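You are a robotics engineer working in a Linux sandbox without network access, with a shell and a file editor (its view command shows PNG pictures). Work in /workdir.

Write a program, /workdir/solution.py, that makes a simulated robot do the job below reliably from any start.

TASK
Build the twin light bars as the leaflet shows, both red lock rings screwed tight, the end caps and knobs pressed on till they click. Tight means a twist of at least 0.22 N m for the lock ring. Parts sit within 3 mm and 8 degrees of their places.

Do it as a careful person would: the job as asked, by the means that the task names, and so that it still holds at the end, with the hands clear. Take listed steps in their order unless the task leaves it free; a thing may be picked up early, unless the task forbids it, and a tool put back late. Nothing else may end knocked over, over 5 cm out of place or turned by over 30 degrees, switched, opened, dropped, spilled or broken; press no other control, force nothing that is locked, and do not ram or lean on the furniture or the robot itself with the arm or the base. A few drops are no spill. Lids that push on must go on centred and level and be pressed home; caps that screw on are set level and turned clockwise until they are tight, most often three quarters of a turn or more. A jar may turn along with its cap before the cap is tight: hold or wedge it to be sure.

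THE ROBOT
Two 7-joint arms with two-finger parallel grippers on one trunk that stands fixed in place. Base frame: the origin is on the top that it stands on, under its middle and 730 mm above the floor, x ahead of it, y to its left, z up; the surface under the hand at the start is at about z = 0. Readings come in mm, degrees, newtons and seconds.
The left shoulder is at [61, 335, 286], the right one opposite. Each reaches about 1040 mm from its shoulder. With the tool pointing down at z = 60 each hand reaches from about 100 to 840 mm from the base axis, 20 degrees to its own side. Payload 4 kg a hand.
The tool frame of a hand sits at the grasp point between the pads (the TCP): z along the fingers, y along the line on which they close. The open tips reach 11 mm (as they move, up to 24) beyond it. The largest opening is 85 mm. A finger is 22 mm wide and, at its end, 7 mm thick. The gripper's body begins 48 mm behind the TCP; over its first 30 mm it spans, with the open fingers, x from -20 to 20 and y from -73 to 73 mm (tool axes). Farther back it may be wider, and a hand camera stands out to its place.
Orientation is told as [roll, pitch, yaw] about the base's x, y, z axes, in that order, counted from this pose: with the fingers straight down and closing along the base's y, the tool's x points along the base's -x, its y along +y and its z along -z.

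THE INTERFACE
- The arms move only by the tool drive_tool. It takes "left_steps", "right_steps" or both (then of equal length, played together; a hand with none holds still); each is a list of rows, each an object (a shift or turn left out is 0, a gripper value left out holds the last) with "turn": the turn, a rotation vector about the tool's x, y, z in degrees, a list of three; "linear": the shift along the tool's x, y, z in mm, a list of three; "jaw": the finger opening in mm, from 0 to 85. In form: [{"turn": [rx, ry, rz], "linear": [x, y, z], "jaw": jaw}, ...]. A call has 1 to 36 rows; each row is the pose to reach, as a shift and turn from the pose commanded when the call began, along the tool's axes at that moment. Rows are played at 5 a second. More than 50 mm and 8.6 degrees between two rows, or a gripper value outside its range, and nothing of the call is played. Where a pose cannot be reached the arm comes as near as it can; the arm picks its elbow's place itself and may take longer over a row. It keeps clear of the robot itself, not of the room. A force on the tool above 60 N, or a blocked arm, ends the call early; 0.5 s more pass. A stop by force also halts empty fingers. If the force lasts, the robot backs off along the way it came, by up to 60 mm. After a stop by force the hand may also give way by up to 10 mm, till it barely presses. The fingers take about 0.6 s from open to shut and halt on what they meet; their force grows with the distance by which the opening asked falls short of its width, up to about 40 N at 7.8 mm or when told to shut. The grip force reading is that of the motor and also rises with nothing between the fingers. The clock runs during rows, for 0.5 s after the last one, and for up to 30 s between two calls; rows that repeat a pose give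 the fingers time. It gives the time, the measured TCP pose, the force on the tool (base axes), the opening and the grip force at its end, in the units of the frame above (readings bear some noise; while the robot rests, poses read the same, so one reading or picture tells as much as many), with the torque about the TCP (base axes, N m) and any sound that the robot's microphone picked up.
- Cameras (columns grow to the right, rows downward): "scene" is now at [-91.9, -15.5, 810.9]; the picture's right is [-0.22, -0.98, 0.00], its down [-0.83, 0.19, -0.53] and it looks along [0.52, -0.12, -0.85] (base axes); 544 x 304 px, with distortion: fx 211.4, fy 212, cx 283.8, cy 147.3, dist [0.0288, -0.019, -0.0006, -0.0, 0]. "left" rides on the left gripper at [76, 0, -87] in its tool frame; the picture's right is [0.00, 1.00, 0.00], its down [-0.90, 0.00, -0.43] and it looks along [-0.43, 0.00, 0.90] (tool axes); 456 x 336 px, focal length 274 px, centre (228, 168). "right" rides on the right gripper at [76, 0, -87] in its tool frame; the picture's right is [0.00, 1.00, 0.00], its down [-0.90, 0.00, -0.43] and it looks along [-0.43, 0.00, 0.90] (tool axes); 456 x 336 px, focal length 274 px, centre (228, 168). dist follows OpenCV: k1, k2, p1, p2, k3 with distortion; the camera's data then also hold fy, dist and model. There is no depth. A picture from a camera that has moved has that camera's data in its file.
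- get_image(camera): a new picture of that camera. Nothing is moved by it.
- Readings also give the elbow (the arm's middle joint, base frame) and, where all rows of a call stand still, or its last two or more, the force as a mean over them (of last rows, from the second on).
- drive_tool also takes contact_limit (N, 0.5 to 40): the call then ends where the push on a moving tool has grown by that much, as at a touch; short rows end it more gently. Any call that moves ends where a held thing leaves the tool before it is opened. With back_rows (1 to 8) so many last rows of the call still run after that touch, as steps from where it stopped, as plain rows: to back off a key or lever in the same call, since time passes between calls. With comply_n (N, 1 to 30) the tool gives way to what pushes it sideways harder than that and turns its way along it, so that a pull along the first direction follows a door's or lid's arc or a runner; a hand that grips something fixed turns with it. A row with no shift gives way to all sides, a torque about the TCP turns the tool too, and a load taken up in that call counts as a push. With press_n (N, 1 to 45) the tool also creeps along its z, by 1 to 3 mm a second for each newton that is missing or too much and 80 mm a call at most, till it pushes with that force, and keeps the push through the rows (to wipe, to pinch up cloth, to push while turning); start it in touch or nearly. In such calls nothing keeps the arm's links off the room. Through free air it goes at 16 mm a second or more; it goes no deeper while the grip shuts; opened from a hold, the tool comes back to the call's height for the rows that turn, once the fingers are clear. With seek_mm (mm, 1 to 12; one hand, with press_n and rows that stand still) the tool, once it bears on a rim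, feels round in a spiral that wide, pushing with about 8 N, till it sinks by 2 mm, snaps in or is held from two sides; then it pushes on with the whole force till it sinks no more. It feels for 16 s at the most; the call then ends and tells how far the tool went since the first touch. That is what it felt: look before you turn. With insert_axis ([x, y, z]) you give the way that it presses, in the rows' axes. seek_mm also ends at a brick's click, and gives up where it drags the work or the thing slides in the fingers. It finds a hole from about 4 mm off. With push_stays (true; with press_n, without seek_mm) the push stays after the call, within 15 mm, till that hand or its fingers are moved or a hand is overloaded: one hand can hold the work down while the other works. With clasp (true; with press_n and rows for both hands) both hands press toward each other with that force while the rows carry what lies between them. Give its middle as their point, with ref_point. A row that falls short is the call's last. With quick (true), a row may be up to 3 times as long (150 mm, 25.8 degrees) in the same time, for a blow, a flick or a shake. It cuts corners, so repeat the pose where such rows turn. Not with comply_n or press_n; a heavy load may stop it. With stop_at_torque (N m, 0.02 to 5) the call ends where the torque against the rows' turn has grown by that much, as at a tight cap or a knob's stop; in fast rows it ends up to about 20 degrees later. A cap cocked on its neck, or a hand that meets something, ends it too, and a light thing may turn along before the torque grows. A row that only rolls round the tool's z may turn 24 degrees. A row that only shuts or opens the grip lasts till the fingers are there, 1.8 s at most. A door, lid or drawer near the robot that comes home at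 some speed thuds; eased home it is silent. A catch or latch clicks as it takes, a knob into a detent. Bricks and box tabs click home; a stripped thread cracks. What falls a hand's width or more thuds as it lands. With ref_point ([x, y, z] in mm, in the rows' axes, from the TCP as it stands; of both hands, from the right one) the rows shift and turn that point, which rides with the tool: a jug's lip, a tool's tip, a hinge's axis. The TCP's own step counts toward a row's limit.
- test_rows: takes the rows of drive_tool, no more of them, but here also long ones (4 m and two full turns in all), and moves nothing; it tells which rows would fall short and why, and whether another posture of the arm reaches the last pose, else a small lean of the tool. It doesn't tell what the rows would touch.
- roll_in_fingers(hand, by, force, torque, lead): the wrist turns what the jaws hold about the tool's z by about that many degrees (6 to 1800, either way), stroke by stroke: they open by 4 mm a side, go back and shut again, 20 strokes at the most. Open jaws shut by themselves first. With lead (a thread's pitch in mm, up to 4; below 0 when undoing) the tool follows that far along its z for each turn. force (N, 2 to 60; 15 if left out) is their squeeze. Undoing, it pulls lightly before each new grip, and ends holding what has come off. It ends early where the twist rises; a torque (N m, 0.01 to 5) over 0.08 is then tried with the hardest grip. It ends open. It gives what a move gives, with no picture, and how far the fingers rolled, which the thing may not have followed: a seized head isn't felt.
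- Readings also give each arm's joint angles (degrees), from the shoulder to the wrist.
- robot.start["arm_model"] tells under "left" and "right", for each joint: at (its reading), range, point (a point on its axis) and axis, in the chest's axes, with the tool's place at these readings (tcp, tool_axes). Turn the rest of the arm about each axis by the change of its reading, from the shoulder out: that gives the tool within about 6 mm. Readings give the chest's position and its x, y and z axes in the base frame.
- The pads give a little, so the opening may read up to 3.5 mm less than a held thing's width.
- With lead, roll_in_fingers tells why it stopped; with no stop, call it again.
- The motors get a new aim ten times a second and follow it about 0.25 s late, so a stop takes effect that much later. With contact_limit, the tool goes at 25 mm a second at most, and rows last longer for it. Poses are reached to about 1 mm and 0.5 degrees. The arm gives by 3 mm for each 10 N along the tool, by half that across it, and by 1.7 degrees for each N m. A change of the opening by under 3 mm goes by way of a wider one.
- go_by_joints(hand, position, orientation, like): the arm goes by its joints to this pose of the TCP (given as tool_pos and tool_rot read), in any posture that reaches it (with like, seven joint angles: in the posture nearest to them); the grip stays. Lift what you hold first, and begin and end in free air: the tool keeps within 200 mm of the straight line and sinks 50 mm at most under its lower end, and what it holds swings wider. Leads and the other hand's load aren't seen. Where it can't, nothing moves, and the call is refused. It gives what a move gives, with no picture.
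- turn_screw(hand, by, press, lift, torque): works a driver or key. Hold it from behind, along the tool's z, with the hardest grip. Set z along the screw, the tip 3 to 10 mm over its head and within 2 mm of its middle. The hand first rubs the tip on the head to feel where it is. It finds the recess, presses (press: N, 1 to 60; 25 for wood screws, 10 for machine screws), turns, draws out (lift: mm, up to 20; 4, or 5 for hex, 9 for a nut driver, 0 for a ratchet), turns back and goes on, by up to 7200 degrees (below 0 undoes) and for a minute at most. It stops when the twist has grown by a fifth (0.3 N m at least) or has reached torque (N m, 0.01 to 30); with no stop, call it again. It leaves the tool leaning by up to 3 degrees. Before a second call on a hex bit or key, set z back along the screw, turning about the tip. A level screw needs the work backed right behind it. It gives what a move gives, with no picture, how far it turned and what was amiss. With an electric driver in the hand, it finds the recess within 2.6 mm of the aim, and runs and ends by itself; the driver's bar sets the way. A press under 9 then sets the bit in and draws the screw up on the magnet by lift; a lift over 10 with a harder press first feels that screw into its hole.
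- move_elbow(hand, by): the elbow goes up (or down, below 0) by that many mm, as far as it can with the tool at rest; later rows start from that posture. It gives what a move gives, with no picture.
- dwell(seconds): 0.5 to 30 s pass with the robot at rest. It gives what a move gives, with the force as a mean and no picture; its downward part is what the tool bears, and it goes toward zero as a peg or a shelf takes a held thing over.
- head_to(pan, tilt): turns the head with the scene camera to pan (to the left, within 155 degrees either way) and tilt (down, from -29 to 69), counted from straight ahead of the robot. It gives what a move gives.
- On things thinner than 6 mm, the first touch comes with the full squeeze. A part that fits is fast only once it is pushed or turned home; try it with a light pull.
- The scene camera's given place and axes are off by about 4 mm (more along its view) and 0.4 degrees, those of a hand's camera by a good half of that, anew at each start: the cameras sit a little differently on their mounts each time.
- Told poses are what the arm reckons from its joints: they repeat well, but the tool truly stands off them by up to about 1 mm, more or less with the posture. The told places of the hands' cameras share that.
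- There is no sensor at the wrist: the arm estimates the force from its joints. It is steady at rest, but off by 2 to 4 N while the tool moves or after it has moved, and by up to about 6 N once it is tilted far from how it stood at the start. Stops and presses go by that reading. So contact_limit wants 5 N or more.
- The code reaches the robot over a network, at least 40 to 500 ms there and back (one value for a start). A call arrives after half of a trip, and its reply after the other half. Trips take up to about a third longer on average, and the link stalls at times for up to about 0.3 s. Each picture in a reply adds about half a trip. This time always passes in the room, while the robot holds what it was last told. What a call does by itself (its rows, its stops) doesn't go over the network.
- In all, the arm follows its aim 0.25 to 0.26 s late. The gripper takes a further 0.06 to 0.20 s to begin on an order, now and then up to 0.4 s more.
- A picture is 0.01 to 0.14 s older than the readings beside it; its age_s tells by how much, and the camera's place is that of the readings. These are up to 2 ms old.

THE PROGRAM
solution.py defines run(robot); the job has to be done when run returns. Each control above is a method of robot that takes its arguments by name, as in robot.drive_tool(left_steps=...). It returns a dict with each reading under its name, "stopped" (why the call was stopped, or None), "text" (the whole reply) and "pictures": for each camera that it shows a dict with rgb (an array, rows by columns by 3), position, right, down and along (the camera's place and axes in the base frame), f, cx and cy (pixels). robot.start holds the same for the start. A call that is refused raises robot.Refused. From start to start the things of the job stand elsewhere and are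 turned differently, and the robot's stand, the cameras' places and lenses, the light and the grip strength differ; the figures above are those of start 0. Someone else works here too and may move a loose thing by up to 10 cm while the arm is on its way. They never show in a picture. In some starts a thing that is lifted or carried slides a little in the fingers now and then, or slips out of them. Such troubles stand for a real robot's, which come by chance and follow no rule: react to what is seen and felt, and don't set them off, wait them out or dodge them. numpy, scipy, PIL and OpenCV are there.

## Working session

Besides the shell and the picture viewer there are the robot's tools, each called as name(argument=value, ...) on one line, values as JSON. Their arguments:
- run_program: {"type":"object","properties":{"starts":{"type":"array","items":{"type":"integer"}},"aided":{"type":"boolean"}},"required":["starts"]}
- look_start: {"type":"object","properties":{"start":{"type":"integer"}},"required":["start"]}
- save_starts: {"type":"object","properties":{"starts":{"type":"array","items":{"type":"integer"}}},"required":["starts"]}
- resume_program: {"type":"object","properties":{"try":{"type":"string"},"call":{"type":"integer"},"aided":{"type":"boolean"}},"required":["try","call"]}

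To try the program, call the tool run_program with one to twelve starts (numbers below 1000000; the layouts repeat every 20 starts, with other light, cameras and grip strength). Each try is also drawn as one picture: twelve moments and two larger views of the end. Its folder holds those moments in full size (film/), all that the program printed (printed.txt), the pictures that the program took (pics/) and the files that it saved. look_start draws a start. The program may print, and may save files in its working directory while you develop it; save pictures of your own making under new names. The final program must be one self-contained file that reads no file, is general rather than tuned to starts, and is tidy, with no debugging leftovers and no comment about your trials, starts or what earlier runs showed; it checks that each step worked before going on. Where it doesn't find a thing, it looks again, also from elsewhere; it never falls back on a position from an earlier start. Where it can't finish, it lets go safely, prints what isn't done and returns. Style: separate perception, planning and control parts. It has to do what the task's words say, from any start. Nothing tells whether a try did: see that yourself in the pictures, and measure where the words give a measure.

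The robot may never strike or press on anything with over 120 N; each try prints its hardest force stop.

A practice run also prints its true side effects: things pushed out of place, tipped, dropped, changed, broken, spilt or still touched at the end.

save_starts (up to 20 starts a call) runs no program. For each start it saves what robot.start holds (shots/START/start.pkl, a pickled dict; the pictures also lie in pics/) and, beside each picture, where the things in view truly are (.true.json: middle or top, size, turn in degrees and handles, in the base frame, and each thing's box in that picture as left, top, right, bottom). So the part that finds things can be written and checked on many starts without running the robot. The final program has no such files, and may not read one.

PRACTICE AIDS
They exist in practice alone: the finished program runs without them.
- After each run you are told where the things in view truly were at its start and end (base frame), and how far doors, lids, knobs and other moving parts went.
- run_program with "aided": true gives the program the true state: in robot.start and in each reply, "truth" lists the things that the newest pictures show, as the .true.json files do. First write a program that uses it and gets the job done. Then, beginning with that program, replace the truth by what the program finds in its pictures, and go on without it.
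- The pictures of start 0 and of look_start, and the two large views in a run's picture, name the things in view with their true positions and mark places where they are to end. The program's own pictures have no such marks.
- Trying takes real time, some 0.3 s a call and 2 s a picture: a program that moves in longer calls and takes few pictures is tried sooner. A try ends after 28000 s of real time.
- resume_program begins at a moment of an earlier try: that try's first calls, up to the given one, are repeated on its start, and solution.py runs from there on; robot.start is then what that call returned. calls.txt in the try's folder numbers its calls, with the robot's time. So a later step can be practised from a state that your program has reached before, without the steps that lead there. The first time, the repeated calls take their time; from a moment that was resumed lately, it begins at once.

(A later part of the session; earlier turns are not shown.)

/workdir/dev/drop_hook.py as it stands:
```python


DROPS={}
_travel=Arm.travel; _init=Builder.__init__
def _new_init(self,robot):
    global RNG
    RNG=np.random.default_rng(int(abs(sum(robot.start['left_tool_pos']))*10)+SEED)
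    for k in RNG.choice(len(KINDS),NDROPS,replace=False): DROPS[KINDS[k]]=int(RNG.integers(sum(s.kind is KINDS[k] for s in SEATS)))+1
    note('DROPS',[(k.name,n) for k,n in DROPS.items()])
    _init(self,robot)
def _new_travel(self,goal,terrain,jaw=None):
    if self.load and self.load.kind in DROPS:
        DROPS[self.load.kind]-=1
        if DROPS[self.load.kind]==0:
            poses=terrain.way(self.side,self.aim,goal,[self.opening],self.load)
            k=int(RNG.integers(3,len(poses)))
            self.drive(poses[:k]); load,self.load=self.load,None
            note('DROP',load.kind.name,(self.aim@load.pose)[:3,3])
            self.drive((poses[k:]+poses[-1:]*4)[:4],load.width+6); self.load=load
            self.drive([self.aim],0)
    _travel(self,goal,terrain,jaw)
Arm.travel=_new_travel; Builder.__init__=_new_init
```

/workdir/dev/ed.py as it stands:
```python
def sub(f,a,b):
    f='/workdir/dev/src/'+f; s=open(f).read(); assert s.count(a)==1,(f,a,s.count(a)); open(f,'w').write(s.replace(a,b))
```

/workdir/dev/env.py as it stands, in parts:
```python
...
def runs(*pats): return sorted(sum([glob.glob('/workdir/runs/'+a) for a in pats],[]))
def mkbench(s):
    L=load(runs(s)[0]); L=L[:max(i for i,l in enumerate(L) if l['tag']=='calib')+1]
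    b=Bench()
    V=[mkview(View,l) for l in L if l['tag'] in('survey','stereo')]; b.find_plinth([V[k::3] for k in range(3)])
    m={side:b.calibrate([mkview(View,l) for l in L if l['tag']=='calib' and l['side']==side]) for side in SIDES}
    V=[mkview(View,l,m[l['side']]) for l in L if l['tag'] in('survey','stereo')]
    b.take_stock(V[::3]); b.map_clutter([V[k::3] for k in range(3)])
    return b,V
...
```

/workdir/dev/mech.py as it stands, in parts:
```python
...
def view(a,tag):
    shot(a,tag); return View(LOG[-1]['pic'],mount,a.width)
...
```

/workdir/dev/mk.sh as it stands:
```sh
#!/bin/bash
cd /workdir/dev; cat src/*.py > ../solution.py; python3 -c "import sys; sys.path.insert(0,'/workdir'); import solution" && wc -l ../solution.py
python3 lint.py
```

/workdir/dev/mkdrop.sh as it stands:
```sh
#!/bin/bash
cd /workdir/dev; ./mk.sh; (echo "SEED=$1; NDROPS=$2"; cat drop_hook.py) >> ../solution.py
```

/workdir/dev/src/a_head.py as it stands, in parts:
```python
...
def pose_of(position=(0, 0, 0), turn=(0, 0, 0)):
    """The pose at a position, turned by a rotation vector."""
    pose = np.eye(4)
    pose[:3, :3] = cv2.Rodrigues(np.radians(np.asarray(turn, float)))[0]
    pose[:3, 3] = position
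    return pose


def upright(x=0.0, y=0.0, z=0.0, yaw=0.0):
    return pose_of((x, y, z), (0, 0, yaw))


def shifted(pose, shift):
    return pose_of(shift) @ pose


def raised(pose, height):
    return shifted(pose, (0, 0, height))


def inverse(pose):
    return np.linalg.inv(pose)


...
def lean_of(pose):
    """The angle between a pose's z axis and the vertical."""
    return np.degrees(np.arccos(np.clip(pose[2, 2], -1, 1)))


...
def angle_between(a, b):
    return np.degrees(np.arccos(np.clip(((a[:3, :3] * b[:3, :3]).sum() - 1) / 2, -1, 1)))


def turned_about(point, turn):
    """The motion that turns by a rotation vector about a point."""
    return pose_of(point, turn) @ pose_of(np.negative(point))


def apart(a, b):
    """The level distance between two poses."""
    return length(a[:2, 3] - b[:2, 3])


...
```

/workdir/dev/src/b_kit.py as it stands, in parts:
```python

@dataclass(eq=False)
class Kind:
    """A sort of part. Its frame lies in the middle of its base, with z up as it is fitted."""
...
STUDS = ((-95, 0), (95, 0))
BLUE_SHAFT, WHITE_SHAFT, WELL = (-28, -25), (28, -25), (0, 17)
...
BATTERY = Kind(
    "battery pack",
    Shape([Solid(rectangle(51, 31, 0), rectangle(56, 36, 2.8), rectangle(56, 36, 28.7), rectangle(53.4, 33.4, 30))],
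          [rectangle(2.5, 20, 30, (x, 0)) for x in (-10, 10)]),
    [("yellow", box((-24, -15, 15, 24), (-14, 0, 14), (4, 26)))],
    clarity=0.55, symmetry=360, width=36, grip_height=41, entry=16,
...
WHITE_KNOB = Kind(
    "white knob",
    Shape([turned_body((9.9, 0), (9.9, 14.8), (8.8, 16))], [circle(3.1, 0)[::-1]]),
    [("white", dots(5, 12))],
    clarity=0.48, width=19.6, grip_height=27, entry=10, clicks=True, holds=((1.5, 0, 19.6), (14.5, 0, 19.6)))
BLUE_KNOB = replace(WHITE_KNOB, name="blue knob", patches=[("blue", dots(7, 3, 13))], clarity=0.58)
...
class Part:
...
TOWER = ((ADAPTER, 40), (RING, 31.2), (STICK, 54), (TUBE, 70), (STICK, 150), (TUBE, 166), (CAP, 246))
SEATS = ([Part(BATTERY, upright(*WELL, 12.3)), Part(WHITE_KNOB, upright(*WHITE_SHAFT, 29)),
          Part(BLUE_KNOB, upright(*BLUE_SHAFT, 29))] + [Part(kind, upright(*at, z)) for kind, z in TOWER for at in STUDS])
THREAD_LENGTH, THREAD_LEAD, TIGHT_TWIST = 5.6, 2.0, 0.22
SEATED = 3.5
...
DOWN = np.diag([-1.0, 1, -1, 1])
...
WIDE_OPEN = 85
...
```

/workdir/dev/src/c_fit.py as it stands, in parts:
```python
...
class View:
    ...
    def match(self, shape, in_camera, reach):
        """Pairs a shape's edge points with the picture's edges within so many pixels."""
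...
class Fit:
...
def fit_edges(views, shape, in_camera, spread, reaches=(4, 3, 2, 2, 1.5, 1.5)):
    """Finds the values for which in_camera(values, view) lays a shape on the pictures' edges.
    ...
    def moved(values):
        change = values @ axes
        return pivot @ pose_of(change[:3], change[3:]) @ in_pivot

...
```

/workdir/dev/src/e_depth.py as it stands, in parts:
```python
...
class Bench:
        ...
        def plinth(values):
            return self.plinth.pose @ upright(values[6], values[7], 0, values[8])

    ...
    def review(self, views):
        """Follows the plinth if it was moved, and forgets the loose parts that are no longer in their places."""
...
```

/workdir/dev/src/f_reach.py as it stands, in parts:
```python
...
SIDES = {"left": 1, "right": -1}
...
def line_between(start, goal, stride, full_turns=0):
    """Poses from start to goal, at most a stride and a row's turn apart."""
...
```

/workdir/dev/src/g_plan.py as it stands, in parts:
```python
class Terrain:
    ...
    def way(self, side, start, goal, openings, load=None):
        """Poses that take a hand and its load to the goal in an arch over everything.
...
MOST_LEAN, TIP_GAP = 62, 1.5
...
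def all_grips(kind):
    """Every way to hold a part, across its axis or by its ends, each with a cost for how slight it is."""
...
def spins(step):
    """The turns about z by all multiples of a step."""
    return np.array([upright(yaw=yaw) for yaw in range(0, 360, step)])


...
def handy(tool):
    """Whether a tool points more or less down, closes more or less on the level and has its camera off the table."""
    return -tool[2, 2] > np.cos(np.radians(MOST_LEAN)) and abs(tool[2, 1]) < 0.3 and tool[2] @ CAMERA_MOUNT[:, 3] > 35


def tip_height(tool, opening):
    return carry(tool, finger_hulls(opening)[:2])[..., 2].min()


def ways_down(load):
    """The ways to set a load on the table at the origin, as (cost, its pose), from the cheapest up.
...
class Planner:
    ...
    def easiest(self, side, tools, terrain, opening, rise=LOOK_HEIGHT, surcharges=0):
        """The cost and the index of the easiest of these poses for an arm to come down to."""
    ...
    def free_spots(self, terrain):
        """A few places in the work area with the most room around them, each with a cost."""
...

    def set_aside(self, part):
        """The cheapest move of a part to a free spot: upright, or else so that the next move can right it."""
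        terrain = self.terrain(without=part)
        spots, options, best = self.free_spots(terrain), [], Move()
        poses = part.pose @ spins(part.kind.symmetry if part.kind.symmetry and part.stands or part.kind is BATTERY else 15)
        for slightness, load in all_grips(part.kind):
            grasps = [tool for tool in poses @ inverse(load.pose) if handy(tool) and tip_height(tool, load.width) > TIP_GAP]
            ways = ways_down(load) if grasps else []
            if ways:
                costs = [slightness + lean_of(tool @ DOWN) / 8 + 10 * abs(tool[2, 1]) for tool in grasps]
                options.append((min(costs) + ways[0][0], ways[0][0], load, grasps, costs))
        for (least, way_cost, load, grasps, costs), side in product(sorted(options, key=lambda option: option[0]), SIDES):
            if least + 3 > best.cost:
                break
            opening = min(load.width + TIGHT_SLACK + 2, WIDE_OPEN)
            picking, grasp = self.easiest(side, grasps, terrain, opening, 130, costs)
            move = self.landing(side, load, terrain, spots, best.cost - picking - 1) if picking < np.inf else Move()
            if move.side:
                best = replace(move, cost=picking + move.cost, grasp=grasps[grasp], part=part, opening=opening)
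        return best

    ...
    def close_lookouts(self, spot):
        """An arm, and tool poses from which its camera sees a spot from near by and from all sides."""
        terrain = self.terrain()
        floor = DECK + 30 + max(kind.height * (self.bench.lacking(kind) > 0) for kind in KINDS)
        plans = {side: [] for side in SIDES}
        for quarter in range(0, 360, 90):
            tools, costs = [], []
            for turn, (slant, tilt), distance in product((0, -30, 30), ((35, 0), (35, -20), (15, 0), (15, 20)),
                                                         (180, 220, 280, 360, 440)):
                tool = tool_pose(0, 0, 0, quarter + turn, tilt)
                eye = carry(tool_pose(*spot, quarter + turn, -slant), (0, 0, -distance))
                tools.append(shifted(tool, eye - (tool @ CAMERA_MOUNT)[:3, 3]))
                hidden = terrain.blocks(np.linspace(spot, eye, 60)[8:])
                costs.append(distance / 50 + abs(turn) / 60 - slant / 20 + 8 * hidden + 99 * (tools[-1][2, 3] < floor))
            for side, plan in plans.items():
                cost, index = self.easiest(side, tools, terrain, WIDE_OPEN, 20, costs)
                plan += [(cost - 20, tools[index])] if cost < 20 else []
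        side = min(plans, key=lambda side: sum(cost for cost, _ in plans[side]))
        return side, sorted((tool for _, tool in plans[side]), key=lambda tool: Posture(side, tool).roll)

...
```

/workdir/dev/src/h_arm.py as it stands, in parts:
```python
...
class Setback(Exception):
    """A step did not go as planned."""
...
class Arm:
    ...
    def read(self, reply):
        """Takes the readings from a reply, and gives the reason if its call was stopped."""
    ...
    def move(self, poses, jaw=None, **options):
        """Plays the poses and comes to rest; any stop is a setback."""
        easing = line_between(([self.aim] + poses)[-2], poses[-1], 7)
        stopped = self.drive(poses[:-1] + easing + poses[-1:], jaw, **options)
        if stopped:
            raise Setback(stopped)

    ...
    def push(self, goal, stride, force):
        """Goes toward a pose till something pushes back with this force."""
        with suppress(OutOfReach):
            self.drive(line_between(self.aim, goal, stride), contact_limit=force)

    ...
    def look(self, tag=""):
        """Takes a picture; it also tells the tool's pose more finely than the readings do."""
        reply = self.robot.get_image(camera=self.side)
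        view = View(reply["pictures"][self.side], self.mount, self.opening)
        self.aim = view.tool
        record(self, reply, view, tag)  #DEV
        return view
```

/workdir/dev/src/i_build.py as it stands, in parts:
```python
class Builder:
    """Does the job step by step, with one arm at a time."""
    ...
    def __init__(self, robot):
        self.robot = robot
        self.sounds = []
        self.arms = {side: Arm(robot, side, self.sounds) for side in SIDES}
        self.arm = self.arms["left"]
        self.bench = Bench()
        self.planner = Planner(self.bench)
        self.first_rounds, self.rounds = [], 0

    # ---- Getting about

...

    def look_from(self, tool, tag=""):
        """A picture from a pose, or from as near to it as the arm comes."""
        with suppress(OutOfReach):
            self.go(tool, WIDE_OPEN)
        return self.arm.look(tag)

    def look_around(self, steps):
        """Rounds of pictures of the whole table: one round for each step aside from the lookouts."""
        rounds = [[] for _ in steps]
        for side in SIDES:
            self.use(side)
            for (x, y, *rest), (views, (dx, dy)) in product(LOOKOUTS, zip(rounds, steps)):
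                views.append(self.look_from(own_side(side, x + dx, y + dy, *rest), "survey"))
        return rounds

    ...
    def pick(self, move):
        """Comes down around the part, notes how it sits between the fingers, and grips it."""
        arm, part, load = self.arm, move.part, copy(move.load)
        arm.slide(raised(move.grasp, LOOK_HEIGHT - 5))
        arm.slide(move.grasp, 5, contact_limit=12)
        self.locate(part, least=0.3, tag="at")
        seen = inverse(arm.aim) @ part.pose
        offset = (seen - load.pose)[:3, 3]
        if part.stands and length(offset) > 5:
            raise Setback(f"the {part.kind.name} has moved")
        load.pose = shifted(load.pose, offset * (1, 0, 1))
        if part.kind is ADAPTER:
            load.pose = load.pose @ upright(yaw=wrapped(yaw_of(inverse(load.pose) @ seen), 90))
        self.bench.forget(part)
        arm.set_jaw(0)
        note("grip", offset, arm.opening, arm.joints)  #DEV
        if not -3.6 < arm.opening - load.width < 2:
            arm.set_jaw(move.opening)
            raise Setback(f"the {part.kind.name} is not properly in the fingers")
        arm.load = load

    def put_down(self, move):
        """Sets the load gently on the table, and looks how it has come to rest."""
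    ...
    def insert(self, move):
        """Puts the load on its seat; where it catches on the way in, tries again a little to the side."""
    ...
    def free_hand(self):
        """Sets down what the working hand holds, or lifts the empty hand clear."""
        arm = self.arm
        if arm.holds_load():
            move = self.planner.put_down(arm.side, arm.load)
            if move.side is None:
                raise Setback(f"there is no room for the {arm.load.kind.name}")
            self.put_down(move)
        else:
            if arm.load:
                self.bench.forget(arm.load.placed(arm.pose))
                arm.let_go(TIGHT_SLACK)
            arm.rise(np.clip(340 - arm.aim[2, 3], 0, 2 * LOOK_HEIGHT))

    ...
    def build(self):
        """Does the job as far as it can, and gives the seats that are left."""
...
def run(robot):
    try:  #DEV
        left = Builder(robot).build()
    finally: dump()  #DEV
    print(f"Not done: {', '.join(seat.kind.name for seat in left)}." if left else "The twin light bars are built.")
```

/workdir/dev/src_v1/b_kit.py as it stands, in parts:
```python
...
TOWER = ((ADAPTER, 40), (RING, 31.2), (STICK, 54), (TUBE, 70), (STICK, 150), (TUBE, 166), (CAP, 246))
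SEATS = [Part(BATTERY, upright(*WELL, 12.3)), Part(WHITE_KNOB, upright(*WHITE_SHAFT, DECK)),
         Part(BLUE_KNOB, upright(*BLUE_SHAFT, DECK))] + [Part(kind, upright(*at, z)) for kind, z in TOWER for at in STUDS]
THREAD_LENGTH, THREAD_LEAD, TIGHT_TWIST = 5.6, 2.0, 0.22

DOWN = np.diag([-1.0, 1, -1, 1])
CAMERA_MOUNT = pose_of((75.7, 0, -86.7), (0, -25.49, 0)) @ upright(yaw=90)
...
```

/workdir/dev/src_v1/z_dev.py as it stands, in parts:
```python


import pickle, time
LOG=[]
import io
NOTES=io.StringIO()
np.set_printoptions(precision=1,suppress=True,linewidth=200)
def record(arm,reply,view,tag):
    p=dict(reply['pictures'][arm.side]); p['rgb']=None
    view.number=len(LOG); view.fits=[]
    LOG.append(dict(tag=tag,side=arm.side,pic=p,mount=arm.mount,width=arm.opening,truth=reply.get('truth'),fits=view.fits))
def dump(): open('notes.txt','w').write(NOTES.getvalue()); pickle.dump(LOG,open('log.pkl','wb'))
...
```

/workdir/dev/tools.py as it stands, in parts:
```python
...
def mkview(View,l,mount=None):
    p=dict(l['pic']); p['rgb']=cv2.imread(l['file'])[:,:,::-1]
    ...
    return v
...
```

```bash
cd /workdir/dev; python3 - <<'E'
import re
for f in ('h_arm.py','i_build.py'):
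    s=open('src/'+f).read()
    s=s.replace(', tag=""','').replace('look(tag)','look()')
    s=re.sub(r', tag="\w+"','',s)
    s=re.sub(r'(look|watch_load)\("\w+"\)',r'\1()',s)
    s=re.sub(r', "(survey|calib|close)"\)',')',s)
    s=s.replace('record(self, reply, view, tag)','record(self, reply, view)')
    s=s.replace('''    try:  #DEV
        left = Builder(robot).build()
    finally: dump()  #DEV
''','''    left = Builder(robot).build()
''')
    open('src/'+f,'w').write(s)
s=open('src/z_dev.py').read()
s=s.replace('''def record(arm,reply,view,tag):
''','''import sys
TAGS=dict(look_around='survey',calibrate='calib',inspect='close',read_label='label',approach='above',pick='at',put_down='aside',line_up='hover',come_over='come',advance='seat',check_all='final')
def record(arm,reply,view):
    f=sys._getframe()
    while f and f.f_code.co_name not in TAGS: f=f.f_back
    tag=TAGS[f.f_code.co_name] if f else ''
    if tag=='hover' and 'place' in f.f_locals: tag='over'
''')
s+='''_run=run
def run(robot):
    try: _run(robot)
    finally: dump()
'''
open('src/z_dev.py','w').write(s)
E
grep -n "tag" src/[a-i]*.py; cat > mkfinal.sh <<'E'
#!/bin/bash
cd /workdir/dev; cat src/[a-i]*.py | grep -v '#DEV$' > ../solution.py; python3 -c "import sys; sys.path.insert(0,'/workdir'); import solution" && wc -l ../solution.py
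python3 lint.py
E
chmod +x mkfinal.sh; ./mkfinal.sh; awk 'length>120 {print FILENAME": "FNR": "$0}' ../solution.py; cat lint.py
```

```text
1855 ../solution.py
unused: ['plan']
long: [327, 573, 1110, 1293, 1295, 1300, 1478]
../solution.py: 327:           Part(BLUE_KNOB, upright(*BLUE_SHAFT, 29))] + [Part(kind, upright(*at, z)) for kind, z in TOWER for at in STUDS])
../solution.py: 573:     fit = fit_edges(views, shape, lambda values, view: inverse(view.pose) @ moved(values), spread[spread > 0], **options)
../solution.py: 1110:         return [pose for a, b in zip(corners, corners[1:]) for pose in line_between(a, b, 34 if apart(a, b) > 0.1 else 20)]
../solution.py: 1293:         poses = part.pose @ spins(part.kind.symmetry if part.kind.symmetry and part.stands or part.kind is BATTERY else 15)
../solution.py: 1295:             grasps = [tool for tool in poses @ inverse(load.pose) if handy(tool) and tip_height(tool, load.width) > TIP_GAP]
../solution.py: 1300:         for (least, way_cost, load, grasps, costs), side in product(sorted(options, key=lambda option: option[0]), SIDES):
../solution.py: 1478:         stopped = self.read(self.robot.roll_in_fingers(hand=self.side, by=1500, force=25, torque=torque, lead=THREAD_LEAD))
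import ast,builtins,sys,re,collections
src=open('/workdir/solution.py').read(); t=ast.parse(src)
defs=set(dir(builtins)); attrs=set(); used=collections.Counter()
for n in ast.walk(t):
    if isinstance(n,(ast.FunctionDef,ast.ClassDef)): defs.add(n.name); attrs.add(n.name)
    if isinstance(n,ast.Name) and isinstance(n.ctx,ast.Store): defs.add(n.id); attrs.add(n.id)
    if isinstance(n,ast.arg): defs.add(n.arg)
    if isinstance(n,ast.alias): defs.add((n.asname or n.name).split('.')[0])
    if isinstance(n,ast.ExceptHandler) and n.name: defs.add(n.name)
    if isinstance(n,ast.Attribute) and isinstance(n.ctx,ast.Store): attrs.add(n.attr)
for n in ast.walk(t):
    if isinstance(n,ast.Name) and isinstance(n.ctx,ast.Load):
        used[n.id]+=1
        if n.id not in defs: print('undefined',n.id,n.lineno)
    if isinstance(n,ast.Attribute) and isinstance(n.ctx,ast.Load):
        used[n.attr]+=1
        o=ast.unparse(n.value).split('.')[-1]
        if o in('self','arm','bench','planner','kind','move','load','part','seat','view','fit','terrain') and n.attr not in attrs: print('no attr',o,n.attr,n.lineno)
print('unused:',sorted(d for d in (defs|attrs)-set(dir(builtins)) if not used[d] and not d.startswith('_') and d!='run'))
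print('long:',[i+1 for i,l in enumerate(src.splitlines()) if len(l)>120 and '#DEV' not in l])
```

```bash
cd /workdir/dev; python3 - <<'E'
from ed import sub
sub('b_kit.py','''SEATS = ([Part(BATTERY, upright(*WELL, 12.3)), Part(WHITE_KNOB, upright(*WHITE_SHAFT, 29)),
          Part(BLUE_KNOB, upright(*BLUE_SHAFT, 29))] + [Part(kind, upright(*at, z)) for kind, z in TOWER for at in STUDS])
''','''SEATS = [Part(BATTERY, upright(*WELL, 12.3)),
         Part(WHITE_KNOB, upright(*WHITE_SHAFT, 29)),
         Part(BLUE_KNOB, upright(*BLUE_SHAFT, 29)),
         *(Part(kind, upright(*at, z)) for kind, z in TOWER for at in STUDS)]
''')
sub('c_fit.py','''    fit = fit_edges(views, shape, lambda values, view: inverse(view.pose) @ moved(values), spread[spread > 0], **options)''',
'''    fit = fit_edges(views, shape, lambda values, view: inverse(view.pose) @ moved(values), axes @ spread, **options)''')
sub('g_plan.py','''        return [pose for a, b in zip(corners, corners[1:]) for pose in line_between(a, b, 34 if apart(a, b) > 0.1 else 20)]''',
'''        legs = [line_between(a, b, 34 if apart(a, b) > 0.1 else 20) for a, b in zip(corners, corners[1:])]
        return sum(legs, [])''')
sub('g_plan.py','''    def set_aside(self, part):
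        """The cheapest move of a part to a free spot: upright, or else so that the next move can right it."""
        terrain = self.terrain(without=part)
        spots, options, best = self.free_spots(terrain), [], Move()
        poses = part.pose @ spins(part.kind.symmetry if part.kind.symmetry and part.stands or part.kind is BATTERY else 15)
        for slightness, load in all_grips(part.kind):
            grasps = [tool for tool in poses @ inverse(load.pose) if handy(tool) and tip_height(tool, load.width) > TIP_GAP]
            ways = ways_down(load) if grasps else []
            if ways:
                costs = [slightness + lean_of(tool @ DOWN) / 8 + 10 * abs(tool[2, 1]) for tool in grasps]
                options.append((min(costs) + ways[0][0], ways[0][0], load, grasps, costs))
        for (least, way_cost, load, grasps, costs), side in product(sorted(options, key=lambda option: option[0]), SIDES):
            if least + 3 > best.cost:
''','''    def set_aside(self, part):
        """The cheapest move of a part to a free spot: upright, or else so that the next move can right it."""
        terrain = self.terrain(without=part)
        spots, best = self.free_spots(terrain), Move()
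        for (least, load, grasps, costs), side in product(ways_up(part), SIDES):
            if least + 3 > best.cost:
''')
sub('g_plan.py','''@dataclass
class Move:''','''def ways_up(part):
    """The ways to take a part as it lies, as (least cost with setting it down, grip, tool poses, their costs)."""
    kind, ways = part.kind, []
    poses = part.pose @ spins(kind.symmetry if kind.symmetry and part.stands or kind is BATTERY else 15)
    for slightness, load in all_grips(kind):
        tools = poses @ inverse(load.pose)
        grasps = [tool for tool in tools if handy(tool) and tip_height(tool, load.width) > TIP_GAP]
        costs = [slightness + lean_of(tool @ DOWN) / 8 + 10 * abs(tool[2, 1]) for tool in grasps]
        downs = ways_down(load) if grasps else []
        if downs:
            ways.append((min(costs) + downs[0][0], load, grasps, costs))
    return sorted(ways, key=lambda way: way[0])


@dataclass
class Move:''')
sub('h_arm.py','''        stopped = self.read(self.robot.roll_in_fingers(hand=self.side, by=1500, force=25, torque=torque, lead=THREAD_LEAD))
''','''        reply = self.robot.roll_in_fingers(hand=self.side, by=1500, force=25, torque=torque, lead=THREAD_LEAD)
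        stopped = self.read(reply)
''')
sub('g_plan.py','''            for side, plan in plans.items():
                cost, index = self.easiest(side, tools, terrain, WIDE_OPEN, 20, costs)
                plan += [(cost - 20, tools[index])] if cost < 20 else []
''','''            for side in SIDES:
                cost, index = self.easiest(side, tools, terrain, WIDE_OPEN, 20, costs)
                if cost < 20:
                    plans[side].append((cost - 20, tools[index]))
''')
sub('i_build.py','''            move = self.planner.put_down(arm.side, arm.load)
            if move.side is None:
                raise Setback(f"there is no room for the {arm.load.kind.name}")
            self.put_down(move)
''','''            move = self.planner.put_down(arm.side, arm.load)
            self.put_down(move if move.side else self.way_back)
''')
sub('i_build.py','''        arm.load = load
''','''        arm.load, self.way_back = load, replace(move, release=move.grasp)
''')
sub('i_build.py','''        self.first_rounds, self.rounds = [], 0
''','''        self.first_rounds, self.rounds = [], 0
        self.way_back = Move()  # returns the load to where it was taken from
''')
E
./mk.sh; cat moved.py; python3 moved.py '02[0-2]*' | cut -c1-160 | grep -iv "stick\|tube\|cap\|ring\|knob\|adapter\|battery" | head -40; grep -h " press " /workdir/runs/02*/notes.txt | head
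```

```text
1926 ../solution.py
unused: ['time']
long: [1912, 1920, 1922]
from tools import *
for run in sorted(sum([glob.glob('/workdir/runs/'+a) for a in sys.argv[1:]],[])):
    try: L=load(run)
    except Exception: continue
    seen=[]; out=[]
    for i,l in enumerate(L):
        for t in l['truth'] or []:
            m=[u for u in seen if u[0]['name']==t['name'] and np.linalg.norm(np.subtract(u[0]['centre'],t['centre']))<4]
            if m: m[0][2]=i
            else: seen.append([t,i,i])
    print(run[-12:])
    for t,a,b in seen:
        if a>36 and (t['foot_top_z'][0]<1 or t['tilt']>15):
            print('  new',t['name'],t['centre'],'tilt',t['tilt'],a,L[a]['tag'],b,[(u['centre'][:2],d) for u,c,d in seen if u['name']==t['name'] and d<a and u['foot_top_z'][0]<1 and np.linalg.norm(np.subtract(u['centre'],t['centre']))<120])
s/020_start9
s/021_start0
/021_start17
s/021_start2
s/021_start4
s/021_start5
s/021_start6
s/021_start7
s/022_start1
/022_start12
/022_start13
/022_start14
/022_start15
s/022_start3
  new side grip [490.0, 400.0, 45.0] tilt 0 39 survey 215 []
  new thumb nut [265.0, 340.0, 7.0] tilt 0 52 above 210 []Traceback (most recent call last):
  File "/workdir/dev/moved.py", line 13, in <module>
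    if a>36 and (t['foot_top_z'][0]<1 or t['tilt']>15):
                 ~^^^^^^^^^^^^^^
KeyError: 'foot_top_z'
```

```bash
cd /workdir/dev; cat > t21.py <<'E'
# review with the plinth believed elsewhere
exec(open('env.py').read())
import re
rng=np.random.default_rng(0)
def note(*a):
    if a[0]=='review plinth': print('   ',*a)
for s in sys.argv[1:]:
    b,V=mkbench(s); L=load(runs(s)[0]); step=-1; true=b.plinth.pose.copy(); last=-1
    for line in open(runs(s)[0]+'/notes.txt'):
        if ' STEP ' in line: step+=1
        m=re.match(r'\s*(\d+) review plinth',line)
        if m and step>last+2:
            last=step
            i=int(m[1]); b.fitted=SEATS[:step]; b.loose=[]
            a=rng.uniform(0,6.3); d=rng.uniform(10,100)
            b.plinth.pose=shifted(true@upright(yaw=rng.uniform(-30,30)),(d*np.cos(a),d*np.sin(a),0))
            t=time.time(); b.review([mkview(View,l) for l in L[i-13:i+1]])
            print(s,i,step,round(d),'err',round(apart(b.plinth.pose,true),1),round(angle_between(b.plinth.pose,true),1),round(time.time()-t),'s')
E
timeout 570 python3 t21.py 022_start1 022_start15
```

```text
    review plinth [22.27 25.68] 0.62
022_start1 116 4 34 err 0.6 0.1 2 s
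    review plinth [-82.64  -9.1 ] 0.6
022_start1 175 7 83 err 0.5 0.2 7 s
    review plinth [58.58 47.1 ] 0.61
022_start1 235 12 76 err 0.5 0.2 6 s
    review plinth [-77.22  31.59] 0.54
022_start1 325 16 83 err 0.3 0.1 6 s
    review plinth [-8.1  10.24] 0.76
022_start15 227 2 13 err 0.3 0.1 1 s
    review plinth [-38.56 -78.44] 0.61
022_start15 313 9 88 err 0.7 0.3 5 s
    review plinth [ 15.86 -45.56] 0.62
022_start15 392 12 48 err 0.9 0.3 6 s
```

```bash
cd /workdir/dev; cat >> drop_hook.py <<'E'
_push_home=Builder.push_home; _pick=Builder.pick; SHORT={}; COUNT=[0]
def _new_push_home(self,kind,goal):
    if kind.clicks and kind not in SHORT and RNG.random()<0.4:
        SHORT[kind]=1; note('DROP short push',kind.name)
        self.arm.push(raised(goal,4),1.5,8); return True
    return _push_home(self,kind,goal)
def _new_pick(self,move):
    _pick(self,move)
    if COUNT[0]<1 and RNG.random()<0.08:
        COUNT[0]+=1; d=RNG.uniform(-7,7,3); note('DROP fake slide',move.part.kind.name,d)
        self.arm.load.pose=pose_of((d[0],0,d[1]))@turned_about((0,0,15),(0,d[2],0))@self.arm.load.pose
Builder.push_home=_new_push_home; Builder.pick=_new_pick
E
./mkdrop.sh 1 3
```

```text
1926 ../solution.py
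unused: ['time']
long: [1912, 1920, 1922]
```

run_program(starts=[8,10,11,14,16,18,19], aided=true)

```text
start 8: the program ran to its end; ended at 2191 s after 899 calls; force stops 0; side effects: none; picture: runs/023_start8/film.png
truly, at the start (base frame, mm): light bar plinth middle [345.0, -10.0, 24.0], turned -90.0 degrees; foot adapter middle [382.0, 173.0, 13.0], turned 109.0 degrees; light stick middle [59.0, 190.0, 54.0], turned 173.0 degrees; diffuser tube middle [178.0, 299.0, 39.0], turned 97.0 degrees; light stick middle [248.0, 175.0, 54.0], turned -166.0 degrees; diffuser tube middle [463.0, -26.0, 39.0], turned 47.0 degrees; foot adapter middle [258.0, -27.0, 13.0], turned 39.0 degrees; light stick middle [108.0, -153.0, 54.0], turned 13.0 degrees; diffuser tube middle [352.0, -247.0, 39.0], turned 111.0 degrees; light stick middle [299.0, -298.0, 54.0], turned -90.0 degrees; diffuser tube middle [437.0, -92.0, 39.0], turned 38.0 degrees; battery pack middle [209.0, 56.0, 15.0], turned 135.0 degrees; lock ring middle [449.0, 124.0, 8.0], turned -7.0 degrees; end cap middle [254.0, -98.0, 10.0], turned -162.0 degrees; blue knob middle [199.0, -25.0, 8.0], turned -9.0 degrees; lock ring middle [412.0, -193.0, 8.0], turned -77.0 degrees
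truly, at the end (base frame, mm): light bar plinth middle [345.0, -10.0, 24.0], turned -90.0 degrees; diffuser tube middle [345.0, -104.0, 205.0], turned -163.0 degrees; diffuser tube middle [344.0, 85.0, 109.0], turned 46.0 degrees; light stick middle [344.0, -105.0, 108.0], turned -1.0 degrees; diffuser tube middle [345.0, 86.0, 205.0], turned 151.0 degrees; light stick middle [345.0, -105.0, 204.0], turned -90.0 degrees; diffuser tube middle [344.0, -104.0, 109.0], turned 48.0 degrees; battery pack middle [362.0, -10.0, 27.0], turned 89.0 degrees; lock ring middle [345.0, 85.0, 39.0], turned -32.0 degrees; end cap middle [344.0, 86.0, 256.0], turned -53.0 degrees; blue knob middle [320.0, 18.0, 37.0], turned -157.0 degrees; lock ring middle [345.0, -105.0, 39.0], turned -73.0 degrees; end cap middle [345.0, -105.0, 256.0], turned -38.0 degrees; white knob middle [320.0, -38.0, 37.0], turned -70.0 degrees; side grip middle [490.0, 500.0, 45.0], turned -90.0 degrees; side grip middle [490.0, 438.0, 45.0], turned -90.0 degrees
Setback: the white knob slipped out of the fingers.
Setback: the blue knob slipped out of the fingers.
Setback: the blue knob has slid in the fingers.
Setback: the blue knob is not on its seat.
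Setback: the light stick slipped out of the fingers.
The twin light bars are built.

start 10: the program ran to its end; ended at 1672 s after 755 calls; force stops 0; side effects: none; picture: runs/023_start10/film.png
truly, at the start (base frame, mm): light bar plinth middle [348.0, 51.0, 24.0], turned -92.0 degrees; foot adapter middle [254.0, 133.0, 13.0], turned -114.0 degrees; light stick middle [379.0, 298.0, 54.0], turned 100.0 degrees; diffuser tube middle [448.0, 261.0, 39.0], turned 22.0 degrees; light stick middle [461.0, 201.0, 54.0], turned -6.0 degrees; diffuser tube middle [476.0, 62.0, 39.0], turned -27.0 degrees; foot adapter middle [455.0, -101.0, 13.0], turned 72.0 degrees; light stick middle [138.0, 63.0, 54.0], turned -51.0 degrees; diffuser tube middle [335.0, -264.0, 39.0], turned -3.0 degrees; light stick middle [477.0, -18.0, 54.0], turned -177.0 degrees; diffuser tube middle [248.0, -9.0, 39.0], turned 2.0 degrees; battery pack middle [209.0, -187.0, 15.0], turned 124.0 degrees; lock ring middle [251.0, 343.0, 8.0], turned 166.0 degrees; end cap middle [168.0, 155.0, 10.0], turned 72.0 degrees; blue knob middle [191.0, 18.0, 8.0], turned -160.0 degrees; lock ring middle [395.0, -258.0, 8.0], turned 70.0 degrees
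truly, at the end (base frame, mm): light bar plinth middle [348.0, 50.0, 24.0], turned -92.0 degrees; diffuser tube middle [352.0, 145.0, 109.0], turned 7.0 degrees; diffuser tube middle [351.0, 145.0, 205.0], turned -70.0 degrees; light stick middle [345.0, -44.0, 204.0], turned -2.0 degrees; diffuser tube middle [344.0, -44.0, 205.0], turned 36.0 degrees; light stick middle [351.0, 145.0, 204.0], turned -92.0 degrees; diffuser tube middle [344.0, -44.0, 109.0], turned -9.0 degrees; battery pack middle [365.0, 50.0, 27.0], turned -92.0 degrees; lock ring middle [345.0, -45.0, 39.0], turned 100.0 degrees; end cap middle [345.0, -44.0, 256.0], turned 27.0 degrees; blue knob middle [324.0, 79.0, 37.0], turned -166.0 degrees; lock ring middle [351.0, 145.0, 39.0], turned 131.0 degrees; end cap middle [351.0, 145.0, 256.0], turned 157.0 degrees; white knob middle [322.0, 23.0, 37.0], turned 88.0 degrees; large sail middle [382.0, -515.0, 45.0], turned -90.0 degrees; large sail middle [260.0, -515.0, 45.0], turned -90.0 degrees
Setback: the blue knob slipped out of the fingers.
Setback: the lock ring is not where it was.
Setback: the light stick has slid in the fingers.
Setback: the diffuser tube slipped out of the fingers.
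Setback: the end cap slipped out of the fingers.
The twin light bars are built.

start 11: the program ran to its end; ended at 3405 s after 1505 calls; force stops 0; side effects: none; picture: runs/023_start11/film.png
truly, at the start (base frame, mm): light bar plinth middle [345.0, 60.0, 24.0], turned -90.0 degrees; foot adapter middle [197.0, 102.0, 13.0], turned -71.0 degrees; light stick middle [432.0, 104.0, 54.0], turned 57.0 degrees; diffuser tube middle [210.0, 362.0, 39.0], turned 85.0 degrees; light stick middle [125.0, 191.0, 54.0], turned 107.0 degrees; diffuser tube middle [329.0, 283.0, 39.0], turned -30.0 degrees; foot adapter middle [400.0, -161.0, 13.0], turned 168.0 degrees; light stick middle [265.0, -260.0, 54.0], turned 72.0 degrees; diffuser tube middle [463.0, -121.0, 39.0], turned 111.0 degrees; light stick middle [386.0, -258.0, 54.0], turned 37.0 degrees; diffuser tube middle [155.0, -174.0, 39.0], turned -94.0 degrees; battery pack middle [441.0, 294.0, 15.0], turned -21.0 degrees; lock ring middle [468.0, 186.0, 8.0], turned 83.0 degrees; end cap middle [466.0, -41.0, 10.0], turned 134.0 degrees; blue knob middle [483.0, 85.0, 8.0], turned -49.0 degrees; lock ring middle [232.0, -94.0, 8.0], turned 75.0 degrees
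truly, at the end (base frame, mm): light bar plinth middle [345.0, 60.0, 24.0], turned -90.0 degrees; light stick middle [344.0, 155.0, 108.0], turned 91.0 degrees; diffuser tube middle [345.0, -35.0, 205.0], turned 126.0 degrees; light stick middle [344.0, 155.0, 204.0], turned -179.0 degrees; diffuser tube middle [344.0, 155.0, 205.0], turned -50.0 degrees; light stick middle [346.0, -35.0, 204.0], turned 90.0 degrees; diffuser tube middle [344.0, 155.0, 109.0], turned 142.0 degrees; light stick middle [346.0, -35.0, 108.0], turned 90.0 degrees; diffuser tube middle [346.0, -35.0, 109.0], turned -44.0 degrees; battery pack middle [362.0, 61.0, 27.0], turned 90.0 degrees; lock ring middle [344.0, 155.0, 39.0], turned -173.0 degrees; end cap middle [389.0, 410.0, 14.0], turned 46.0 degrees; blue knob middle [320.0, 88.0, 37.0], turned 101.0 degrees; lock ring middle [346.0, -34.0, 39.0], turned -1.0 degrees; end cap middle [344.0, 155.0, 256.0], turned -54.0 degrees; white knob middle [320.0, 32.0, 37.0], turned 128.0 degrees
Setback: the white knob slipped out of the fingers.
Setback: the foot adapter is not down on its seat.
Setback: the light stick slipped out of the fingers.
Setback: the end cap slipped out of the fingers.
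Setback: no end cap is found within reach.
Setback: no end cap is found within reach.
Setback: no end cap is found within reach.
Setback: no end cap is found within reach.
Setback: no end cap is found within reach.
Setback: no end cap is found within reach.
Setback: no end cap is found within reach.
Setback: no end cap is found within reach.
Setback: no end cap is found within reach.
Setback: no end cap is found within reach.
Setback: no end cap is found within reach.
Setback: no end cap is found within reach.
Setback: no end cap is found within reach.
Setback: no end cap is found within reach.
Setback: no end cap is found within reach.
Setback: no end cap is found within reach.
Setback: no end cap is found within reach.
Setback: no end cap is found within reach.
Setback: no end cap is found within reach.
Setback: no end cap is found within reach.
Not done: end cap.

start 14: the program ran to its end; ended at 2560 s after 962 calls; force stops 0; side effects: none; picture: runs/023_start14/film.png
truly, at the start (base frame, mm): light bar plinth middle [349.0, 38.0, 24.0], turned 66.0 degrees; foot adapter middle [344.0, 306.0, 13.0], turned -142.0 degrees; light stick middle [285.0, 277.0, 54.0], turned -47.0 degrees; diffuser tube middle [421.0, 223.0, 39.0], turned 91.0 degrees; light stick middle [31.0, 188.0, 54.0], turned 128.0 degrees; diffuser tube middle [192.0, 160.0, 39.0], turned 2.0 degrees; foot adapter middle [140.0, -58.0, 13.0], turned -76.0 degrees; light stick middle [116.0, 63.0, 54.0], turned -122.0 degrees; diffuser tube middle [156.0, -245.0, 39.0], turned 0.0 degrees; light stick middle [404.0, -159.0, 54.0], turned 14.0 degrees; diffuser tube middle [173.0, -325.0, 39.0], turned -41.0 degrees; battery pack middle [193.0, -122.0, 15.0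], turned 178.0 degrees; lock ring middle [218.0, 228.0, 8.0], turned 0.0 degrees; end cap middle [117.0, 207.0, 10.0], turned -173.0 degrees; blue knob middle [199.0, 33.0, 8.0], turned -21.0 degrees; lock ring middle [302.0, -224.0, 8.0], turned 159.0 degrees
truly, at the end (base frame, mm): light bar plinth middle [349.0, 38.0, 24.0], turned 66.0 degrees; light stick middle [388.0, 125.0, 108.0], turned -26.0 degrees; diffuser tube middle [388.0, 124.0, 109.0], turned 67.0 degrees; light stick middle [388.0, 124.0, 204.0], turned 155.0 degrees; diffuser tube middle [310.0, -49.0, 109.0], turned -133.0 degrees; light stick middle [310.0, -49.0, 204.0], turned -114.0 degrees; diffuser tube middle [310.0, -49.0, 205.0], turned -64.0 degrees; light stick middle [310.0, -49.0, 108.0], turned -25.0 degrees; diffuser tube middle [388.0, 124.0, 205.0], turned -35.0 degrees; battery pack middle [333.0, 45.0, 27.0], turned -115.0 degrees; lock ring middle [388.0, 125.0, 39.0], turned -31.0 degrees; end cap middle [388.0, 124.0, 256.0], turned -108.0 degrees; blue knob middle [360.0, 2.0, 37.0], turned 6.0 degrees; lock ring middle [310.0, -49.0, 39.0], turned 149.0 degrees; end cap middle [310.0, -49.0, 256.0], turned -52.0 degrees; white knob middle [383.0, 54.0, 37.0], turned 164.0 degrees
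Setback: the battery pack slipped out of the fingers.
Setback: the battery pack slipped out of the fingers.
Setback: the battery pack has slid in the fingers.
Setback: the white knob has slid in the fingers.
Setback: the light stick slipped out of the fingers.
Setback: the end cap slipped out of the fingers.
The twin light bars are built.

start 16: the program ran to its end; ended at 1979 s after 865 calls; force stops 0; side effects: none; picture: runs/023_start16/film.png
truly, at the start (base frame, mm): light bar plinth middle [345.0, -110.0, 24.0], turned -90.0 degrees; foot adapter middle [253.0, -16.0, 13.0], turned -114.0 degrees; light stick middle [228.0, -228.0, 54.0], turned 69.0 degrees; diffuser tube middle [147.0, 68.0, 39.0], turned 168.0 degrees; light stick middle [391.0, 87.0, 54.0], turned -164.0 degrees; diffuser tube middle [234.0, 99.0, 39.0], turned 167.0 degrees; diffuser tube middle [301.0, -329.0, 39.0], turned -69.0 degrees; light stick middle [443.0, -267.0, 54.0], turned -125.0 degrees; diffuser tube middle [358.0, -410.0, 39.0], turned 166.0 degrees; battery pack middle [434.0, -114.0, 15.0], turned 106.0 degrees; lock ring middle [151.0, 186.0, 8.0], turned -50.0 degrees; end cap middle [308.0, 66.0, 10.0], turned -99.0 degrees; blue knob middle [183.0, -215.0, 8.0], turned -96.0 degrees; lock ring middle [451.0, -383.0, 8.0], turned -29.0 degrees; end cap middle [537.0, -332.0, 10.0], turned 40.0 degrees; white knob middle [243.0, -115.0, 8.0], turned 22.0 degrees
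truly, at the end (base frame, mm): light bar plinth middle [345.0, -110.0, 24.0], turned -90.0 degrees; light stick middle [345.0, -15.0, 204.0], turned 90.0 degrees; diffuser tube middle [344.0, -15.0, 205.0], turned 135.0 degrees; light stick middle [345.0, -15.0, 108.0], turned -179.0 degrees; diffuser tube middle [344.0, -15.0, 109.0], turned 148.0 degrees; light stick middle [345.0, -204.0, 204.0], turned 1.0 degrees; diffuser tube middle [344.0, -204.0, 205.0], turned -49.0 degrees; diffuser tube middle [345.0, -204.0, 109.0], turned -154.0 degrees; battery pack middle [362.0, -110.0, 27.0], turned -90.0 degrees; lock ring middle [345.0, -15.0, 39.0], turned -97.0 degrees; end cap middle [345.0, -15.0, 256.0], turned -109.0 degrees; blue knob middle [320.0, -82.0, 37.0], turned -106.0 degrees; lock ring middle [345.0, -205.0, 39.0], turned -14.0 degrees; end cap middle [345.0, -204.0, 256.0], turned -30.0 degrees; white knob middle [320.0, -138.0, 37.0], turned -8.0 degrees; side grip middle [490.0, 400.0, 45.0], turned -90.0 degrees
Setback: the blue knob slipped out of the fingers.
Setback: the foot adapter slipped out of the fingers.
Setback: the right arm fell short.
Setback: the diffuser tube slipped out of the fingers.
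The twin light bars are built.

start 18: the program ran to its end; ended at 1952 s after 755 calls; force stops 0; side effects: none; picture: runs/023_start18/film.png
truly, at the start (base frame, mm): light bar plinth middle [295.0, -10.0, 24.0], turned -90.0 degrees; foot adapter middle [203.0, -57.0, 13.0], turned 174.0 degrees; light stick middle [97.0, 110.0, 54.0], turned -16.0 degrees; diffuser tube middle [318.0, 203.0, 39.0], turned 80.0 degrees; light stick middle [390.0, 231.0, 54.0], turned -10.0 degrees; diffuser tube middle [469.0, 203.0, 39.0], turned -180.0 degrees; foot adapter middle [400.0, -194.0, 13.0], turned -36.0 degrees; light stick middle [383.0, -88.0, 54.0], turned -113.0 degrees; diffuser tube middle [153.0, -144.0, 39.0], turned 48.0 degrees; light stick middle [200.0, 35.0, 54.0], turned 96.0 degrees; diffuser tube middle [108.0, 27.0, 39.0], turned 11.0 degrees; battery pack middle [70.0, -71.0, 15.0], turned 95.0 degrees; lock ring middle [153.0, 183.0, 8.0], turned -69.0 degrees; end cap middle [25.0, 145.0, 10.0], turned -89.0 degrees; blue knob middle [221.0, 155.0, 8.0], turned 67.0 degrees; lock ring middle [349.0, -268.0, 8.0], turned 180.0 degrees
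truly, at the end (base frame, mm): light bar plinth middle [295.0, -10.0, 24.0], turned -90.0 degrees; light stick middle [295.0, 85.0, 204.0], turned 0.0 degrees; diffuser tube middle [296.0, 85.0, 109.0], turned 79.0 degrees; light stick middle [295.0, -105.0, 204.0], turned -89.0 degrees; diffuser tube middle [296.0, 85.0, 205.0], turned 41.0 degrees; light stick middle [295.0, -105.0, 108.0], turned -180.0 degrees; diffuser tube middle [295.0, -105.0, 109.0], turned 173.0 degrees; light stick middle [295.0, 85.0, 108.0], turned 90.0 degrees; diffuser tube middle [295.0, -105.0, 205.0], turned 21.0 degrees; battery pack middle [312.0, -9.0, 27.0], turned -90.0 degrees; lock ring middle [295.0, 85.0, 39.0], turned -106.0 degrees; end cap middle [295.0, -105.0, 256.0], turned -15.0 degrees; blue knob middle [270.0, 18.0, 37.0], turned 127.0 degrees; lock ring middle [295.0, -105.0, 39.0], turned -167.0 degrees; end cap middle [295.0, 85.0, 256.0], turned 173.0 degrees; white knob middle [270.0, -38.0, 37.0], turned 38.0 degrees
Setback: the light stick slipped out of the fingers.
Setback: the diffuser tube has slid in the fingers.
Setback: the diffuser tube slipped out of the fingers.
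Setback: the end cap slipped out of the fingers.
The twin light bars are built.

start 19: the program ran to its end; ended at 1492 s after 714 calls; force stops 0; side effects: none; picture: runs/023_start19/film.png
truly, at the start (base frame, mm): light bar plinth middle [361.0, 4.0, 24.0], turned -90.0 degrees; foot adapter middle [225.0, 135.0, 13.0], turned 120.0 degrees; light stick middle [231.0, 271.0, 54.0], turned 33.0 degrees; diffuser tube middle [432.0, 231.0, 39.0], turned 144.0 degrees; light stick middle [250.0, 45.0, 54.0], turned -2.0 degrees; diffuser tube middle [300.0, 277.0, 39.0], turned 63.0 degrees; foot adapter middle [427.0, -213.0, 13.0], turned 108.0 degrees; light stick middle [420.0, -266.0, 54.0], turned -82.0 degrees; diffuser tube middle [326.0, -381.0, 39.0], turned -34.0 degrees; light stick middle [178.0, -358.0, 54.0], turned -10.0 degrees; diffuser tube middle [346.0, -168.0, 39.0], turned -65.0 degrees; battery pack middle [56.0, 172.0, 15.0], turned 101.0 degrees; lock ring middle [128.0, 38.0, 8.0], turned -51.0 degrees; end cap middle [466.0, -39.0, 10.0], turned 167.0 degrees; blue knob middle [372.0, 220.0, 8.0], turned -52.0 degrees; lock ring middle [219.0, -230.0, 8.0], turned -121.0 degrees
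truly, at the end (base frame, mm): light bar plinth middle [361.0, 4.0, 24.0], turned -90.0 degrees; light stick middle [362.0, 100.0, 204.0], turned 90.0 degrees; diffuser tube middle [361.0, 100.0, 109.0], turned 124.0 degrees; light stick middle [361.0, 100.0, 108.0], turned 90.0 degrees; diffuser tube middle [362.0, 101.0, 205.0], turned 34.0 degrees; diffuser tube middle [359.0, -91.0, 205.0], turned 15.0 degrees; diffuser tube middle [359.0, -90.0, 109.0], turned -56.0 degrees; battery pack middle [377.0, 4.0, 27.0], turned -90.0 degrees; lock ring middle [360.0, -91.0, 39.0], turned -98.0 degrees; end cap middle [362.0, 100.0, 256.0], turned 86.0 degrees; blue knob middle [336.0, 32.0, 37.0], turned 148.0 degrees; lock ring middle [361.0, 99.0, 39.0], turned -88.0 degrees; end cap middle [359.0, -90.0, 256.0], turned 81.0 degrees; white knob middle [335.0, -24.0, 37.0], turned 97.0 degrees; side grip middle [490.0, 500.0, 45.0], turned -90.0 degrees; side grip middle [490.0, 438.0, 45.0], turned -90.0 degrees
Setback: the blue knob slipped out of the fingers.
Setback: the foot adapter slipped out of the fingers.
Setback: the foot adapter is not where it was.
Setback: the lock ring slipped out of the fingers.
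The twin light bars are built.
```

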